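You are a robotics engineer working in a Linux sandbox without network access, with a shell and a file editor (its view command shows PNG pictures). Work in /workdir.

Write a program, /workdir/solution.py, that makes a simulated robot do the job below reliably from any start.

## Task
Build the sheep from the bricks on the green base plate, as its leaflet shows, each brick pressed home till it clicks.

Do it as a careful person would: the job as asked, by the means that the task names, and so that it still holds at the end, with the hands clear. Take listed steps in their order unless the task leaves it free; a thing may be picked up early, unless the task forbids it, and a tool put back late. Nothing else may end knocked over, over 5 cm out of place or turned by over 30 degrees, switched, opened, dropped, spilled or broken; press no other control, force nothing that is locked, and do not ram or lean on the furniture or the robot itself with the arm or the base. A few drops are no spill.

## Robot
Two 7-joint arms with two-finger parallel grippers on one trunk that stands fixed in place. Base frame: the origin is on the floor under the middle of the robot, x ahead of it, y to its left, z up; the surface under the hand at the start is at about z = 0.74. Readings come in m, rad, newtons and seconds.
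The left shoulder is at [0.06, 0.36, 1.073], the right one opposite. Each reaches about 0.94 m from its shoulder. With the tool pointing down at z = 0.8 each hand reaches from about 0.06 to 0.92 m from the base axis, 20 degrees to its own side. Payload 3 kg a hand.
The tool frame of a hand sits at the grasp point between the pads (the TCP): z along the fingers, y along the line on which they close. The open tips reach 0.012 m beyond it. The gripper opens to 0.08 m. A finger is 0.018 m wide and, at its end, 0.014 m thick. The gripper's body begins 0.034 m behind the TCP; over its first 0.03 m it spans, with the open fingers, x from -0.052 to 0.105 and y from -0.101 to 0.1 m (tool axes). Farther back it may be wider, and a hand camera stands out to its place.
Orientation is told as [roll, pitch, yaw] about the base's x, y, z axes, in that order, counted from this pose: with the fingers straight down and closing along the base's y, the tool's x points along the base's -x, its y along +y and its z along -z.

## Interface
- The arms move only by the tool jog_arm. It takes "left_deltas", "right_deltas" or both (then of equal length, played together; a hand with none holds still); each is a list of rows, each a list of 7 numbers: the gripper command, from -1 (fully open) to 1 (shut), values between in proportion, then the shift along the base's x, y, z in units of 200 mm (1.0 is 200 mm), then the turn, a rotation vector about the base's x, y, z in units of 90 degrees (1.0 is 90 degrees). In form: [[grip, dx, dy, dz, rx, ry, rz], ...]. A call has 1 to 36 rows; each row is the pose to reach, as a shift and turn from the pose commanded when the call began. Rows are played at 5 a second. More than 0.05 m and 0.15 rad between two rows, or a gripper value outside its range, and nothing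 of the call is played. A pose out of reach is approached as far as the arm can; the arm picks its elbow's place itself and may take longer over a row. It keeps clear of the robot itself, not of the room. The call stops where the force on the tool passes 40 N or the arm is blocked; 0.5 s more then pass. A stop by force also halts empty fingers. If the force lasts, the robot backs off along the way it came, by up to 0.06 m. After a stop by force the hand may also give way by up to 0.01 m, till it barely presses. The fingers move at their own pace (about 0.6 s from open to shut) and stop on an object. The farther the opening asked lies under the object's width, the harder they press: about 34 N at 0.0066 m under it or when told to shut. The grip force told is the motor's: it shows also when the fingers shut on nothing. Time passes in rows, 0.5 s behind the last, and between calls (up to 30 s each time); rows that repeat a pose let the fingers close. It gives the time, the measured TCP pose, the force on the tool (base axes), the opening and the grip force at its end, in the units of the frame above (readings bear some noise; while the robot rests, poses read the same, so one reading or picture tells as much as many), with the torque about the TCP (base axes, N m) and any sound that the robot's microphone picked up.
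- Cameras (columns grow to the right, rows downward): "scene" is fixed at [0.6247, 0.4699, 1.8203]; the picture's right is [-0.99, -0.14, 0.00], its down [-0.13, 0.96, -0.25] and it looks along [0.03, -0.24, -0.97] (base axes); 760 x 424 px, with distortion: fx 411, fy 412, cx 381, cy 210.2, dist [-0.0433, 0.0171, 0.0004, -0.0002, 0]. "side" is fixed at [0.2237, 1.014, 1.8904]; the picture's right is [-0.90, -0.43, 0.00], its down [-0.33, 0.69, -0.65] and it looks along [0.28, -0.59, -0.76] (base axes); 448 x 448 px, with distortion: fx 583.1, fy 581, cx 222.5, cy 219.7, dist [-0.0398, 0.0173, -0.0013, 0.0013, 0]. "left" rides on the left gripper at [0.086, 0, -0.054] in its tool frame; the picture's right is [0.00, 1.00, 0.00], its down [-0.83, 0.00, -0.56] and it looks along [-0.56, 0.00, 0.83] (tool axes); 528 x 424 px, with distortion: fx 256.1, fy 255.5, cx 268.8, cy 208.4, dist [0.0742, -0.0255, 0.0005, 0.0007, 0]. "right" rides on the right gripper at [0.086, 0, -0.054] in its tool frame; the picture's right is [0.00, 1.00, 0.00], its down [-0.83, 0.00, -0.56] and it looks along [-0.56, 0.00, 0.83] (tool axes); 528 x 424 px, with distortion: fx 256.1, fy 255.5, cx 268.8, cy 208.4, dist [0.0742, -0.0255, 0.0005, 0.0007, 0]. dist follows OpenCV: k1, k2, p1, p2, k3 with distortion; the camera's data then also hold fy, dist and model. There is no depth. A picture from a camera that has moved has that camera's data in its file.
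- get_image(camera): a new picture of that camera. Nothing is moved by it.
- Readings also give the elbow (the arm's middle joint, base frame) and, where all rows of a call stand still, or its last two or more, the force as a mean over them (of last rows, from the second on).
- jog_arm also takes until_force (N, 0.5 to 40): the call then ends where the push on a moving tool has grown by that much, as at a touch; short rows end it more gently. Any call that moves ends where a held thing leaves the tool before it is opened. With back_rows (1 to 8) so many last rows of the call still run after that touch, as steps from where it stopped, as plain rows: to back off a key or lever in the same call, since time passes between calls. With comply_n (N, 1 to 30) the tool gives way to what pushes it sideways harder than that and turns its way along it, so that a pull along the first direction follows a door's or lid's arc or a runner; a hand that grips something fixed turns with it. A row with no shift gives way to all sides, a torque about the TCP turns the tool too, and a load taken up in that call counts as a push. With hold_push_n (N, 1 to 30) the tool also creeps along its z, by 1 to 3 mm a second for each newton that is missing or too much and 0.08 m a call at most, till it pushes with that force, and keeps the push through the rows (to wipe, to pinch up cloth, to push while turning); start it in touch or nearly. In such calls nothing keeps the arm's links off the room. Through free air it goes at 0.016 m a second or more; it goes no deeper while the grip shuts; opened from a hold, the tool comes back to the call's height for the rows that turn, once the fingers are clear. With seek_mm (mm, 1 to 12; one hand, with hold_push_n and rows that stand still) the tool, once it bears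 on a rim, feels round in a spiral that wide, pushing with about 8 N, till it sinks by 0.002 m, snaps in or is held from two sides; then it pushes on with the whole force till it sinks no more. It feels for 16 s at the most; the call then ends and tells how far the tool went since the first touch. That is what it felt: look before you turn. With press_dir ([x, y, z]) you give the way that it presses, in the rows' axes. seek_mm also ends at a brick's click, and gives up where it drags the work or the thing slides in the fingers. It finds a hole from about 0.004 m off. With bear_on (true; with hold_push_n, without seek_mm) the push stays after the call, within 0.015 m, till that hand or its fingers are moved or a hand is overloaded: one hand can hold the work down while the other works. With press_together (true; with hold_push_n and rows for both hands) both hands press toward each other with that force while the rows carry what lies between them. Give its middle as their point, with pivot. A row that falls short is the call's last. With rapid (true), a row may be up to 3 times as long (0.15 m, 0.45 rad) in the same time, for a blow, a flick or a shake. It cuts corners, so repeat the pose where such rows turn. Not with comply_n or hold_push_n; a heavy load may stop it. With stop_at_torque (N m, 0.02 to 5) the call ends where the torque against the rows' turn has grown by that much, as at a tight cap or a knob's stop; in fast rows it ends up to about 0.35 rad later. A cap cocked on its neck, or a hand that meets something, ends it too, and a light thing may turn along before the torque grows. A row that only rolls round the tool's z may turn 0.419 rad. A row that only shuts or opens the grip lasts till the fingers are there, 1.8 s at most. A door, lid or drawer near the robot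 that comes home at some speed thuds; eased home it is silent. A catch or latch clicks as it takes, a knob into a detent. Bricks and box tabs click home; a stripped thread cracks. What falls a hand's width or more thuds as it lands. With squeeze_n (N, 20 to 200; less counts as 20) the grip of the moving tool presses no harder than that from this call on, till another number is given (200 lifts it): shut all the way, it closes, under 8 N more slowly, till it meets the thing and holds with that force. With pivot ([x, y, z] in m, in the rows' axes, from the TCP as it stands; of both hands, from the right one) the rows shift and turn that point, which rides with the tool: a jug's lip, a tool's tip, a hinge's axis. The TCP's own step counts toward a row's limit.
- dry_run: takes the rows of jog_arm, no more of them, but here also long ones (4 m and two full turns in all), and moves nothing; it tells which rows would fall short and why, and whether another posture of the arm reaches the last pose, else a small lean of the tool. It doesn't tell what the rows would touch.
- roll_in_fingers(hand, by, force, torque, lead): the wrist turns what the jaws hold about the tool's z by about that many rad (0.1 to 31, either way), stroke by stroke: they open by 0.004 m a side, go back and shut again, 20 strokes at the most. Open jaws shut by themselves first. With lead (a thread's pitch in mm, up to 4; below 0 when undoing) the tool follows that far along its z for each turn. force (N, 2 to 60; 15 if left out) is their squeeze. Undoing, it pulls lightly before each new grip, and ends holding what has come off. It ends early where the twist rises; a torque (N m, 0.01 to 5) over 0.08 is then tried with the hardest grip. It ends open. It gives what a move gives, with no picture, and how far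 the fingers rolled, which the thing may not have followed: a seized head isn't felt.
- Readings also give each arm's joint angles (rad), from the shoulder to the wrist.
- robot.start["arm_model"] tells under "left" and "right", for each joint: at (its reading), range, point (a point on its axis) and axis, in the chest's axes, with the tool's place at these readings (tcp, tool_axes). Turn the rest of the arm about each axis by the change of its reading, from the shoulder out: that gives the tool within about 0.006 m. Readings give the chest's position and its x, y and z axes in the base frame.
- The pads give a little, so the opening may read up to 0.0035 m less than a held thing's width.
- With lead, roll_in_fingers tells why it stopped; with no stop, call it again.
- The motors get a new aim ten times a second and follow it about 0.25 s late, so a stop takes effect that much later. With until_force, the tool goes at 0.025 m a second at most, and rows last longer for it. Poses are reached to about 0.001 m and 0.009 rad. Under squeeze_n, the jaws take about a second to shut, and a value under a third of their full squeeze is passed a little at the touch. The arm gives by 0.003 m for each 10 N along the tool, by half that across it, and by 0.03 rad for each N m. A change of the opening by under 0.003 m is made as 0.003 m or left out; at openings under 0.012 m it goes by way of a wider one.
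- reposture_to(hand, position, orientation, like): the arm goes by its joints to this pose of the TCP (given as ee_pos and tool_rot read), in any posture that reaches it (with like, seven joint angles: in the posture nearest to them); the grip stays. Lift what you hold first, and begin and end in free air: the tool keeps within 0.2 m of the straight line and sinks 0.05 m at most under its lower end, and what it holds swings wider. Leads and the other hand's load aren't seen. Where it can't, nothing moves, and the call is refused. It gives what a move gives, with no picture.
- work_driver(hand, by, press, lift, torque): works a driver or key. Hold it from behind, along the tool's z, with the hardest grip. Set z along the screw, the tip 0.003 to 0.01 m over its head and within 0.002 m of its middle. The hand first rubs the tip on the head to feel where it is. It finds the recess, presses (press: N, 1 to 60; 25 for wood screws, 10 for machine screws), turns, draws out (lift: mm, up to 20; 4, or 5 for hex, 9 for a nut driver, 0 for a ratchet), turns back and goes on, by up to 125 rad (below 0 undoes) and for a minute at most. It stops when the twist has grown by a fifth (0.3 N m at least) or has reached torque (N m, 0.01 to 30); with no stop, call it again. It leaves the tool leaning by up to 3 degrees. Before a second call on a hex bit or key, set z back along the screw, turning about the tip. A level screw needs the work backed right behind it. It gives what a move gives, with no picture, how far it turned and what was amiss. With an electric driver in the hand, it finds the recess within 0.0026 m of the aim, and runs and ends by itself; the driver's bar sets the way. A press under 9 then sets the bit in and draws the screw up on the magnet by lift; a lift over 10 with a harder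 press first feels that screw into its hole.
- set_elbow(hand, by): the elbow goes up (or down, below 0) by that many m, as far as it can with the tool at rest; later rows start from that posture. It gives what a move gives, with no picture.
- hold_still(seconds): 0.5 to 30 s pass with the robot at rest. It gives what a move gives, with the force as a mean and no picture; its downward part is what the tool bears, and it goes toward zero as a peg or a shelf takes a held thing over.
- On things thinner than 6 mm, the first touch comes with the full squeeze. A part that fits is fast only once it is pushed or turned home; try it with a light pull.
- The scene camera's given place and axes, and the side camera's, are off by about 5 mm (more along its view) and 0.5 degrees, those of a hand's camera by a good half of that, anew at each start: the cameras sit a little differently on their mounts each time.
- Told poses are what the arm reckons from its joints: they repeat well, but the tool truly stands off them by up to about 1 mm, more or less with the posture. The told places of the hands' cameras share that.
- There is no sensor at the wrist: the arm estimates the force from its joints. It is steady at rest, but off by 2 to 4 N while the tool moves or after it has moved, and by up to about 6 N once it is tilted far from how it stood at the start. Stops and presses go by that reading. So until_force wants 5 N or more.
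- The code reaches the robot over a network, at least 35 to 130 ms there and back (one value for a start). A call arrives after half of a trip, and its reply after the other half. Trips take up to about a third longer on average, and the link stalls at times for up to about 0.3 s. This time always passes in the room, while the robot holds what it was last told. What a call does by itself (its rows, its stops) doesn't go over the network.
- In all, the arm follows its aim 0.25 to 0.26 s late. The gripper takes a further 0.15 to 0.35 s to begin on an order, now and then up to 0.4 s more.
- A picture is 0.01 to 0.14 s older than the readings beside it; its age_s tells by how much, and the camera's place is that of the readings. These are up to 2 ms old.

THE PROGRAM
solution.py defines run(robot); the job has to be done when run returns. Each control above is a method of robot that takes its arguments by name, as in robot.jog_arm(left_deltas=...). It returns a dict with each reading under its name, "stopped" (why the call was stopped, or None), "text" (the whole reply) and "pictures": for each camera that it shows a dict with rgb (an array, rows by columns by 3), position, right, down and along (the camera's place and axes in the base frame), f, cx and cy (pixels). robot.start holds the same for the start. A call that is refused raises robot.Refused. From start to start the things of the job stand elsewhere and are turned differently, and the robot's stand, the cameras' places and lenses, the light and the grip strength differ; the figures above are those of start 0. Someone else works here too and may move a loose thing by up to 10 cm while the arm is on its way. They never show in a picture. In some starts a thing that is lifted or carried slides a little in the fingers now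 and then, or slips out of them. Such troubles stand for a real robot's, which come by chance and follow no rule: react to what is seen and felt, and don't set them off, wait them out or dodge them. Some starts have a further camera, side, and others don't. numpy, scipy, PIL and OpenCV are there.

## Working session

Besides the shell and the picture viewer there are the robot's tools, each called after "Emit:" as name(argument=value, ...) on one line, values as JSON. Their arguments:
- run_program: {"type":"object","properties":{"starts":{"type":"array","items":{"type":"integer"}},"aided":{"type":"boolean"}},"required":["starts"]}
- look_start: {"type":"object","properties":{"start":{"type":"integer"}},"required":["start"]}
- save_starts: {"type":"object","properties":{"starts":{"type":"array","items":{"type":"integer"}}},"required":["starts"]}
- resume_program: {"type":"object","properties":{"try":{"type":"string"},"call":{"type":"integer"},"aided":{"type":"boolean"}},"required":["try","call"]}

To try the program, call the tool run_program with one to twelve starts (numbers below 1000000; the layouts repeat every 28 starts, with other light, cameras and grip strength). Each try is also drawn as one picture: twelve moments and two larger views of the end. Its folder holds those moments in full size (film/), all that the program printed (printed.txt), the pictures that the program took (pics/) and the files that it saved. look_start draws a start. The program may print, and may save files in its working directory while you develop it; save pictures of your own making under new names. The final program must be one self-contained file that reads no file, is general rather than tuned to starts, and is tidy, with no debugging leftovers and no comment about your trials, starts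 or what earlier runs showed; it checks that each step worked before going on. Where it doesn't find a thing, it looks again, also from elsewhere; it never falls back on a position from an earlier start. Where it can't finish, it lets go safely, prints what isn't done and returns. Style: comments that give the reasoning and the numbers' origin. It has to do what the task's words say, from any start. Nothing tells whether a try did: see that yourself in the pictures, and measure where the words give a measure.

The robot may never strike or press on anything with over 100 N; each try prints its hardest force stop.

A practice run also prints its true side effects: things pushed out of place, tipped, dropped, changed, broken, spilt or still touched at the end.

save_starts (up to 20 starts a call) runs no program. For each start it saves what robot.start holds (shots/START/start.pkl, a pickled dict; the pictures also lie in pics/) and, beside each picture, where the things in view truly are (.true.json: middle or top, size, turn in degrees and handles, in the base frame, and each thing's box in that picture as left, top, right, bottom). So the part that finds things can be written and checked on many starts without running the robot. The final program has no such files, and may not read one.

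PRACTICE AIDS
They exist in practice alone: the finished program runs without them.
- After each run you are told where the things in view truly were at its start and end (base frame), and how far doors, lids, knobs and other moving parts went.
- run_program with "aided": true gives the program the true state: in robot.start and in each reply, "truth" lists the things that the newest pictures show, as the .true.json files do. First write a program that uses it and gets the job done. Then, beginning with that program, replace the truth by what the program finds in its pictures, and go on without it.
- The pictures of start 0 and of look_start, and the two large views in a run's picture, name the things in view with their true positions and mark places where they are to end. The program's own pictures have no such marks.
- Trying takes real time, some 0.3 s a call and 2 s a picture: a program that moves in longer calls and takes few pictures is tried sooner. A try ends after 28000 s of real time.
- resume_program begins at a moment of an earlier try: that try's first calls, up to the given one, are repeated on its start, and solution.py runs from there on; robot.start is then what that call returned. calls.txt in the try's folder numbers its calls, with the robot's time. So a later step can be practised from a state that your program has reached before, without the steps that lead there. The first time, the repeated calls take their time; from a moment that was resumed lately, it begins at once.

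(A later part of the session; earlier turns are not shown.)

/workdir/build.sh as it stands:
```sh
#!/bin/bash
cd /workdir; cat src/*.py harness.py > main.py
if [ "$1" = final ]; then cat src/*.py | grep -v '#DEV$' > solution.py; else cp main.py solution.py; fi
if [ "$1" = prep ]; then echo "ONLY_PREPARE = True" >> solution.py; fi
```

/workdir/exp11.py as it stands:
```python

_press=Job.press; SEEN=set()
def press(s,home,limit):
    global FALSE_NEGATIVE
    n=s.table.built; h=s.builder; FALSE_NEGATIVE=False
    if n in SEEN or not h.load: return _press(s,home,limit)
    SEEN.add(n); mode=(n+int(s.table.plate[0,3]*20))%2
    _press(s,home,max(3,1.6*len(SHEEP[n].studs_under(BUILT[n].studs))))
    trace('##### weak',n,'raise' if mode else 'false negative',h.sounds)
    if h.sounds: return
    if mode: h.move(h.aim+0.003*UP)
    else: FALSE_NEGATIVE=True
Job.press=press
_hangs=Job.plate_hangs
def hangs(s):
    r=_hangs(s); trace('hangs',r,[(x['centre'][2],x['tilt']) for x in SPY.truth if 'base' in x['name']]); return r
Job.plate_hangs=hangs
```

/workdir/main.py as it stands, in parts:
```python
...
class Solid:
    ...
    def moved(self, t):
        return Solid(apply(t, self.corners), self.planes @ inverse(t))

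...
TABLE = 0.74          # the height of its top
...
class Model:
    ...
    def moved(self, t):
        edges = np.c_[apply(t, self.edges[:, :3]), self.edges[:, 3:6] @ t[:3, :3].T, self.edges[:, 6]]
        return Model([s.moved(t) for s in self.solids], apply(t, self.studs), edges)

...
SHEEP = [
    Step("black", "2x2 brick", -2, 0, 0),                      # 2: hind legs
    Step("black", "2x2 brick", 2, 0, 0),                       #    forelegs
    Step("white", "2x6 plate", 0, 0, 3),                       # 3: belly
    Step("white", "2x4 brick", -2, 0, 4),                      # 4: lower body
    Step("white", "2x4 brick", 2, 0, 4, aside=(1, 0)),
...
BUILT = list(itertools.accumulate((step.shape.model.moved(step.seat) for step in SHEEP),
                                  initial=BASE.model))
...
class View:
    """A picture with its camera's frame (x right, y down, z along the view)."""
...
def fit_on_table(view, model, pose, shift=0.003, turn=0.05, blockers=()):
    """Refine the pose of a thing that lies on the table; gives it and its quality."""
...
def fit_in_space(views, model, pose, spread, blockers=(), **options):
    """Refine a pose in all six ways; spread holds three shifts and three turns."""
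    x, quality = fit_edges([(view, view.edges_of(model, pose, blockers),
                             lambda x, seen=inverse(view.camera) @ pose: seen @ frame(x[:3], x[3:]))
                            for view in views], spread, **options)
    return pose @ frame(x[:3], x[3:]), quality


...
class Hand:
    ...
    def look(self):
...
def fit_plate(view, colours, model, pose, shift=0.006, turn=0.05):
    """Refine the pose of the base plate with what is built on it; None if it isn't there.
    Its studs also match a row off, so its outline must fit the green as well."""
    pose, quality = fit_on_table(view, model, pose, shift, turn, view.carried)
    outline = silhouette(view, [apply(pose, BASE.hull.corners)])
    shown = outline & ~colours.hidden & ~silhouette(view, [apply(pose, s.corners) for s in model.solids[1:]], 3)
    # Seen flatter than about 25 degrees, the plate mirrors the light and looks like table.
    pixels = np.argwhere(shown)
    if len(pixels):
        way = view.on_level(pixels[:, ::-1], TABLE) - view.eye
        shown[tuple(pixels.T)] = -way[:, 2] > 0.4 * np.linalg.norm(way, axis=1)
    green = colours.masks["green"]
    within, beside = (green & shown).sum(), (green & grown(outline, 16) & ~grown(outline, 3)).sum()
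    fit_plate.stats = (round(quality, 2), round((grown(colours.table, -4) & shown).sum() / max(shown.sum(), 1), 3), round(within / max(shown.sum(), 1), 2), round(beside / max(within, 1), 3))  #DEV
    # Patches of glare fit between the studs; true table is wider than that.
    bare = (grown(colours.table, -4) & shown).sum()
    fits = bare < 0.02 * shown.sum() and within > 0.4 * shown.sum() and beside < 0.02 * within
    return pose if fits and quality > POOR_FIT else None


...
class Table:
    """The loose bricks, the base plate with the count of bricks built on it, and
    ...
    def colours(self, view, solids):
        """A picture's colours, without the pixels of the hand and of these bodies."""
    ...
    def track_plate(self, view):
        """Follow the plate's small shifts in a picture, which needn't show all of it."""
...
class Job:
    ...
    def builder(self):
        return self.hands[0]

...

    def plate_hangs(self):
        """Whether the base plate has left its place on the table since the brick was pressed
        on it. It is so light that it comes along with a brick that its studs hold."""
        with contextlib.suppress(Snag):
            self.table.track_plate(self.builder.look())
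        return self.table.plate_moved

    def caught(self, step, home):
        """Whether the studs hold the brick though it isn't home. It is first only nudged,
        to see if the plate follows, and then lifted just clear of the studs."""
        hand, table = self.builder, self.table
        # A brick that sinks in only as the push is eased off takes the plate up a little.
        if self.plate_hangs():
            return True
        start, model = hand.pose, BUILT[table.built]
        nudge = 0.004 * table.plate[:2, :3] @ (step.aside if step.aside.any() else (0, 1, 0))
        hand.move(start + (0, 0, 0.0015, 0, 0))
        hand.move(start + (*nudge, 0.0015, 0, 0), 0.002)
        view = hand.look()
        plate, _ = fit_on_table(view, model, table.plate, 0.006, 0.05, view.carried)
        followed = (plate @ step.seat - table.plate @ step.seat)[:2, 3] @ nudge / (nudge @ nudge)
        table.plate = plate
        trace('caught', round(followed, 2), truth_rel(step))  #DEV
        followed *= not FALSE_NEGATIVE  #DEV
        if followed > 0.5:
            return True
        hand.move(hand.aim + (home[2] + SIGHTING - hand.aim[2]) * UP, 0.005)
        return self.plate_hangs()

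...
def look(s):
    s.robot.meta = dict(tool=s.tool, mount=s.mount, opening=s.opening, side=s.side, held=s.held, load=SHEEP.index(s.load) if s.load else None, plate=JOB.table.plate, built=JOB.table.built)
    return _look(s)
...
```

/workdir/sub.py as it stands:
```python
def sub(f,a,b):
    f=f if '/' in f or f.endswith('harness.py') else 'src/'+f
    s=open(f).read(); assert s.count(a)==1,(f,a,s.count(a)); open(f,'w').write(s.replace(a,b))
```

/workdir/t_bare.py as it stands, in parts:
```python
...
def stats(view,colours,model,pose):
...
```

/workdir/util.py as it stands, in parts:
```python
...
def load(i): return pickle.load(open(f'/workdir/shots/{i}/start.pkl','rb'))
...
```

```bash
cd /workdir && python3 - <<'E'
from sub import sub
sub('d_find.py','''    pose, quality = fit_on_table(view, model, pose, shift, turn, view.carried)
''','''    pose, _ = fit_on_table(view, model, pose, shift, turn, view.carried)
    # The arm's told height errs by up to 1 mm, which from near by would spoil the quality.
    _, quality = fit_in_space([view], model, pose, [0.001] * 3 + [0.001] * 3, view.carried)
''')
E
./build.sh; cp final_b.py solution.py; cat > t_q.py <<'E'
import pickle,sys,glob,re
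from main import *
R=[]
for run in sys.argv[1:]:
  for d in sorted(glob.glob(f'runs/{run}_*')):
    L=open(d+'/log.txt').read().splitlines()
    for i,l in enumerate(L):
        if '] plate ' not in l: continue
        n=int(l.split(' v')[1].split(']')[0]); old=float(l.split()[3])
        hang=re.search(r'hangs (\w+) \[\(([\d.]+), (\d+)',L[i+1]) if i+1<len(L) else None
        if not hang and old>0.45: continue
        m=pickle.load(open(f'{d}/v{n:03d}.pkl','rb')); v=View(m['pic'],m['tool'],m['mount'],m['opening'])
        if m['load'] is not None: v.carried=[SHEEP[m['load']].shape.hull.moved(m['tool']@m['held'])]
        b=m['built']+('confirm' in L[i-1]); t=Table(); t.plate=m['plate']; t.built=b
        p=fit_plate(v,t.colours(v,[]),BUILT[b],m['plate'])
        pp,qq=fit_in_space([v],BUILT[b],m['plate'],[0.003]*3+[0.05]*3,v.carried,reaches=(6,5,4,3,2,1.5,1))
        R.append((hang and (float(hang[2]),int(hang[3])),old,fit_plate.stats[0],p is not None,d[5:],n,b,round(1000*(pp[2,3]-TABLE),1),round(qq,2)))
print('lying',[r[1:7] for r in sorted((r for r in R if not r[0] or r[0]==(0.745,0)),key=lambda r:r[2])[:14]])
print('hanging'); 
for r in sorted(r for r in R if r[0] and r[0]!=(0.745,0)): print(r[0],r[1:4],r[6:],end=' | ')
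print(); print('lying z',sorted(r[7] for r in R if r[0]==(0.745,0)))
E
python3 t_q.py 029 030 036
```

```text
lying [(0.29, 0.3, True, '036_start20', 63, 5), (0.25, 0.31, False, '036_start9', 69, 7), (0.33, 0.33, True, '036_start2', 78, 8), (0.35, 0.36, True, '036_start9', 97, 11), (0.36, 0.4, True, '030_start70', 83, 14), (0.37, 0.41, True, '030_start70', 84, 14), (0.37, 0.41, True, '030_start70', 88, 15), (0.38, 0.42, True, '029_start2', 83, 15), (0.4, 0.42, True, '036_start143', 119, 14), (0.41, 0.42, True, '036_start2', 131, 15), (0.4, 0.43, True, '029_start2', 82, 14), (0.33, 0.43, True, '036_start2', 98, 10), (0.38, 0.43, True, '036_start2', 129, 14), (0.37, 0.44, True, '030_start70', 85, 14)]
hanging
(0.746, 1) (0.32, 0.51, True) (12, np.float64(1.6), 0.57) | (0.746, 1) (0.37, 0.5, True) (12, np.float64(1.8), 0.59) | (0.746, 1) (0.4, 0.41, True) (14, np.float64(1.2), 0.71) | (0.747, 0) (0.25, 0.25, False) (1, np.float64(1.0), 0.39) | (0.747, 0) (0.31, 0.7, True) (3, np.float64(1.8), 0.71) | (0.747, 0) (0.34, 0.42, True) (4, np.float64(2.5), 0.77) | (0.747, 0) (0.35, 0.63, True) (5, np.float64(2.6), 0.68) | (0.747, 0) (0.36, 0.67, True) (6, np.float64(2.2), 0.72) | (0.747, 0) (0.37, 0.66, True) (8, np.float64(2.0), 0.66) | (0.747, 1) (0.24, 0.27, False) (14, np.float64(1.7), 0.49) | (0.747, 1) (0.26, 0.52, True) (9, np.float64(1.9), 0.64) | (0.747, 1) (0.28, 0.56, True) (10, np.float64(2.2), 0.65) | (0.747, 1) (0.3, 0.52, True) (7, np.float64(1.8), 0.62) | (0.747, 1) (0.31, 0.46, True) (12, np.float64(2.1), 0.65) | (0.747, 1) (0.36, 0.64, True) (10, np.float64(1.9), 0.72) | (0.747, 1) (0.41, 0.62, True) (10, np.float64(1.5), 0.75) | (0.747, 1) (0.46, 0.59, True) (12, np.float64(1.3), 0.71) | (0.748, 0) (0.24, 0.27, False) (0, np.float64(3.2), 0.77) | (0.748, 0) (0.24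, 0.29, True) (4, np.float64(2.9), 0.65) | (0.748, 0) (0.25, 0.27, False) (0, np.float64(1.6), 0.41) | (0.748, 0) (0.26, 0.35, True) (4, np.float64(2.8), 0.72) | (0.748, 0) (0.3, 0.31, True) (2, np.float64(2.9), 0.62) | (0.748, 0) (0.3, 0.33, False) (2, np.float64(3.2), 0.74) | (0.748, 0) (0.3, 0.35, True) (2, np.float64(2.6), 0.73) | (0.748, 0) (0.31, 0.34, False) (0, np.float64(1.1), 0.46) | (0.748, 0) (0.33, 0.39, True) (6, np.float64(3.1), 0.55) | (0.748, 0) (0.33, 0.41, True) (8, np.float64(3.0), 0.53) | (0.748, 0) (0.34, 0.65, True) (8, np.float64(2.6), 0.69) | (0.748, 0) (0.35, 0.68, True) (6, np.float64(3.0), 0.68) | (0.748, 2) (0.26, 0.29, True) (9, np.float64(3.3), 0.66) | (0.748, 2) (0.26, 0.33, True) (9, np.float64(4.0), 0.76) | (0.748, 2) (0.29, 0.29, False) (14, np.float64(-1.6), 0.37) | (0.748, 2) (0.3, 0.31, False) (7, np.float64(4.1), 0.71) | (0.748, 2) (0.34, 0.42, True) (10, np.float64(3.0), 0.66) | (0.749, 2) (0.29, 0.32, False) (7, np.float64(3.8), 0.68) | (0.749, 3) (0.23, 0.25, False) (13, np.float64(4.2), 0.68) | (0.749, 3) (0.26, 0.28, True) (11, np.float64(4.0), 0.67) | (0.749, 3) (0.28, 0.3, True) (5, np.float64(4.1), 0.68) | (0.749, 3) (0.29, 0.31, False) (5, np.float64(4.0), 0.61) | (0.749, 3) (0.33, 0.34, True) (11, np.float64(3.7), 0.71) | (0.749, 3) (0.35, 0.38, False) (5, np.float64(3.6), 0.75) | (0.75, 0) (0.26, 0.27, False) (3, np.float64(5.2), 0.7) | (0.75, 0) (0.32, 0.32, True) (8, np.float64(5.2), 0.62) | (0.751, 0) (0.21, 0.21, False) (4, np.float64(2.8), 0.35) | (0.751, 0) (0.22, 0.23, False) (0, np.float64(0.2), 0.15) | (0.751, 0) (0.26, 0.26, False) (1, np.float64(-0.1), 0.16) | (0.751, 0) (0.26, 0.27, False) (2, np.float64(2.5), 0.32) | (0.751, 0) (0.27, 0.32, False) (6, np.float64(1.3), 0.36) | (0.751, 0) (0.29, 0.29, False) (1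, np.float64(0.6), 0.24) | (0.751, 0) (0.32, 0.32, False) (3, np.float64(2.6), 0.45) | (0.751, 0) (0.32, 0.33, False) (3, np.float64(3.6), 0.51) | 
lying z [np.float64(-0.3), np.float64(-0.2), np.float64(-0.2), np.float64(-0.1), np.float64(-0.1), np.float64(-0.1), np.float64(0.1), np.float64(0.1), np.float64(0.1), np.float64(0.1), np.float64(0.1), np.float64(0.1), np.float64(0.2), np.float64(0.2), np.float64(0.2), np.float64(0.2), np.float64(0.3), np.float64(0.3), np.float64(0.3), np.float64(0.4), np.float64(0.4), np.float64(0.4), np.float64(0.4), np.float64(0.4), np.float64(0.4), np.float64(0.5), np.float64(0.5), np.float64(0.6), np.float64(0.7), np.float64(0.7), np.float64(0.7), np.float64(0.7), np.float64(0.8), np.float64(0.8), np.float64(0.8), np.float64(0.8), np.float64(0.9), np.float64(1.0), np.float64(1.0), np.float64(3.9)]
```

```bash
cd /workdir && python3 - <<'E'
from sub import sub
sub('d_find.py','[0.001] * 3 + [0.001] * 3, view.carried)','[0.001] * 6, view.carried)')
s=open('src/g_job.py').read()
a=s.index('    def plate_hangs(self):'); b=s.index('    def caught(self, step, home):')
new='''    def plate_hangs(self):
        """Whether the base plate has left the table since the brick was pressed on it.
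        It is so light that it comes along with a brick that its studs hold."""
        table, view = self.table, self.builder.look()
        plate, _ = fit_in_space([view], BUILT[table.built], table.plate, [0.003] * 3 + [0.05] * 3,
                                view.carried, reaches=(6, 5, 4, 3, 2, 1.5, 1))
        # Lying flat, it can seem a good 1 mm high. Lifted by over 5 mm, it doesn't fit at all.
        if plate[2, 3] > TABLE + 0.002:
            return True
        with contextlib.suppress(Snag):
            table.track_plate(view)
        return table.plate_moved

'''
open('src/g_job.py','w').write(s[:a]+new+s[b:])
E
./build.sh; cat main.py exp11.py > solution.py; cp solution.py /tmp/exp_a.py; python3 -c "import solution"
```

```text
(no output)
```

Emit:
run_program(starts=[30,43], aided=true)

```text
start 30: the program ran to its end; ended at 790 s after 575 calls; force stops 0; side effects: none; picture: runs/037_start30/film.png
truly, at the start (base frame, m): green base plate middle [0.523, 0.299, 0.745], turned 95.0 degrees; black two-by-two brick middle [0.63, 0.326, 0.752], turned 13.0 degrees; black two-by-two brick middle [0.52, 0.07, 0.752], turned -26.0 degrees; white two-by-six building plate middle [0.773, -0.08, 0.745], turned -128.0 degrees; white two-by-four brick middle [0.363, 0.345, 0.752], turned -122.0 degrees; white two-by-four brick middle [0.734, 0.375, 0.752], turned 28.0 degrees; white two-by-four brick middle [0.65, 0.247, 0.752], turned -171.0 degrees; white two-by-two sloped brick middle [0.643, 0.409, 0.752], turned -74.0 degrees; white two-by-two brick middle [0.74, 0.148, 0.752], turned 28.0 degrees; white two-by-four building plate middle [0.594, 0.546, 0.745], turned -57.0 degrees; red two-by-two building plate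 middle [0.546, -0.032, 0.745], turned -151.0 degrees; black two-by-three brick middle [0.75, 0.266, 0.752], turned -125.0 degrees; black one-by-four building plate middle [0.636, 0.641, 0.745], turned 69.0 degrees; black two-by-two sloped brick middle [0.633, 0.19, 0.752], turned -60.0 degrees; white one-by-two brick middle [0.476, 0.552, 0.752], turned -169.0 degrees; yellow round brick middle [0.553, 0.166, 0.752], turned 160.0 degrees
truly, at the end (base frame, m): green base plate middle [0.493, 0.405, 0.745], turned 93.0 degrees; black two-by-two brick middle [0.495, 0.373, 0.758], turned 3.0 degrees; black two-by-two brick middle [0.491, 0.437, 0.758], turned 3.0 degrees; white two-by-six building plate middle [0.493, 0.405, 0.771], turned -87.0 degrees; white two-by-four brick middle [0.495, 0.373, 0.784], turned -87.0 degrees; white two-by-four brick middle [0.493, 0.405, 0.803], turned 93.0 degrees; white two-by-four brick middle [0.491, 0.437, 0.784], turned 93.0 degrees; white two-by-two sloped brick middle [0.496, 0.357, 0.803], turned -87.0 degrees; white two-by-two brick middle [0.49, 0.453, 0.803], turned 93.0 degrees; white two-by-four building plate middle [0.493, 0.405, 0.816], turned -87.0 degrees; red two-by-two building plate middle [0.49, 0.453, 0.816], turned -87.0 degrees; black two-by-three brick middle [0.489, 0.461, 0.829], turned -87.0 degrees; black one-by-four building plate middle [0.49, 0.445, 0.841], turned 3.0 degrees; black two-by-two sloped brick middle [0.489, 0.469, 0.848], turned 93.0 degrees; white one-by-two brick middle [0.49, 0.445, 0.854], turned 3.0 degrees; yellow round brick middle [0.528, 0.343, 0.758], turned 93.0 degrees
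Starting afresh: the base plate isn't where it was.
The sheep is built.

start 43: the program ran to its end; ended at 757 s after 567 calls; force stops 0; side effects: none; picture: runs/037_start43/film.png
truly, at the start (base frame, m): green base plate middle [0.582, 0.243, 0.745], turned 90.0 degrees; black two-by-two brick middle [0.576, 0.474, 0.752], turned 158.0 degrees; black two-by-two brick middle [0.501, 0.276, 0.752], turned -159.0 degrees; white two-by-six building plate middle [0.714, 0.379, 0.745], turned 102.0 degrees; white two-by-four brick middle [0.499, 0.442, 0.752], turned -119.0 degrees; white two-by-four brick middle [0.497, 0.528, 0.752], turned 164.0 degrees; white two-by-four brick middle [0.613, 0.088, 0.752], turned -163.0 degrees; white two-by-two sloped brick middle [0.479, 0.346, 0.752], turned -60.0 degrees; white two-by-two brick middle [0.502, -0.082, 0.752], turned 100.0 degrees; white two-by-four building plate middle [0.653, 0.628, 0.745], turned 45.0 degrees; red two-by-two building plate middle [0.661, 0.008, 0.745], turned 17.0 degrees; black two-by-three brick middle [0.749, 0.189, 0.752], turned 6.0 degrees; black one-by-four building plate middle [0.658, 0.496, 0.745], turned -68.0 degrees; black two-by-two sloped brick middle [0.53, 0.109, 0.752], turned -169.0 degrees; white one-by-two brick middle [0.69, 0.202, 0.752], turned 137.0 degrees; yellow round brick middle [0.451, 0.201, 0.752], turned -50.0 degrees
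truly, at the end (base frame, m): green base plate middle [0.597, 0.229, 0.745], turned 90.0 degrees; black two-by-two brick middle [0.598, 0.197, 0.758], turned -180.0 degrees; black two-by-two brick middle [0.597, 0.261, 0.758], turned -90.0 degrees; white two-by-six building plate middle [0.597, 0.229, 0.771], turned 90.0 degrees; white two-by-four brick middle [0.598, 0.197, 0.784], turned -90.0 degrees; white two-by-four brick middle [0.598, 0.229, 0.803], turned 90.0 degrees; white two-by-four brick middle [0.597, 0.261, 0.784], turned -90.0 degrees; white two-by-two sloped brick middle [0.597, 0.277, 0.803], turned 90.0 degrees; white two-by-two brick middle [0.598, 0.181, 0.803], turned 90.0 degrees; white two-by-four building plate middle [0.598, 0.229, 0.816], turned 90.0 degrees; red two-by-two building plate middle [0.598, 0.181, 0.816], turned 0.0 degrees; black two-by-three brick middle [0.598, 0.173, 0.829], turned -90.0 degrees; black one-by-four building plate middle [0.598, 0.189, 0.841], turned -180.0 degrees; black two-by-two sloped brick middle [0.598, 0.165, 0.848], turned -90.0 degrees; white one-by-two brick middle [0.598, 0.189, 0.854], turned -180.0 degrees; yellow round brick middle [0.565, 0.293, 0.758], turned 0.0 degrees
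The sheep is built.
```

```bash
cd /workdir && cp final_b.py solution.py; for d in runs/037*; do echo $d; grep -E 'weak|hangs|caught|SNAG|tamp|END|Error' $d/log.txt | sed -E 's/^\[[0-9]+ v[0-9]+\] //; s/##### weak/\n/; s/TRUE.*//' | tr '\n' '|' | sed 's/||/\n/g' | cut -c1-200; echo; done
```

```text
runs/037_start30
SNAG the base plate isn't where it was
 0 false negative []|hangs False [(0.745, 0)]|caught 0.68 |hangs True [(0.751, 0)]
 1 raise []|hangs True [(0.748, 0)]
 2 false negative []|hangs False [(0.745, 0)]|caught 0.82 |hangs True [(0.751, 0)]
 3 raise []|hangs True [(0.748, 0)]
 4 false negative []|hangs False [(0.745, 0)]|caught 0.79 |hangs True [(0.751, 0)]
 5 raise []|hangs False [(0.746, 1)]|caught 0.39 |hangs True [(0.749, 2)]
 6 raise []|hangs True [(0.748, 0)]
 7 false negative []|hangs False [(0.745, 0)]|caught 0.83 |hangs True [(0.748, 2)]
 8 raise []|hangs True [(0.747, 0)]
 9 false negative []|hangs False [(0.745, 0)]|caught 1.05 |hangs True [(0.748, 2)]
 10 raise []|hangs False [(0.747, 1)]|caught 0.99 
 11 false negative []|hangs False [(0.745, 0)]|caught 1.02 |hangs True [(0.749, 3)]
 12 raise []|hangs False [(0.746, 1)]|caught 1.34 
 13 false negative []|hangs False [(0.745, 0)]|caught 0.55 |hangs True [(0.749, 3)]
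 14 raise []|hangs False [(0.746, 1)]|caught 0.69 |END 15 real 1257 cpu 61|

runs/037_start43
| 0 raise []|hangs True [(0.747, 0)]
 1 false negative []|hangs False [(0.745, 0)]|caught 0.98 |hangs True [(0.751, 0)]
 2 raise []|hangs True [(0.747, 0)]
 3 false negative []|hangs False [(0.745, 0)]|caught 1.03 |hangs True [(0.751, 0)]
 4 raise []|hangs False [(0.747, 0)]|caught 1.16 
 5 false negative []|hangs False [(0.745, 0)]|caught 0.91 |hangs True [(0.749, 3)]
 6 raise []|hangs True [(0.747, 0)]
 7 false negative []|hangs False [(0.745, 0)]|caught 1.13 |hangs True [(0.748, 2)]
 8 raise []|hangs True [(0.747, 0)]
 9 false negative []|hangs False [(0.745, 0)]|caught 1.14 |hangs True [(0.748, 2)]
 10 raise []|hangs False [(0.747, 1)]|caught 0.86 
 11 false negative []|hangs False [(0.745, 0)]|caught 1.03 |hangs True [(0.749, 2)]
 12 false negative []|hangs False [(0.745, 0)]|caught 1.13 |hangs True [(0.748, 2)]
 13 raise []|hangs True [(0.747, 1)]
 14 false negative []|hangs False [(0.745, 0)]|caught 0.65 |hangs True [(0.748, 2)]|END 15 real 1229 cpu 60|
```

```bash
cd /workdir && ./build.sh final && cp solution.py final_c.py && ./build.sh && cmp main.py solution.py
```

```text
(no output)
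```

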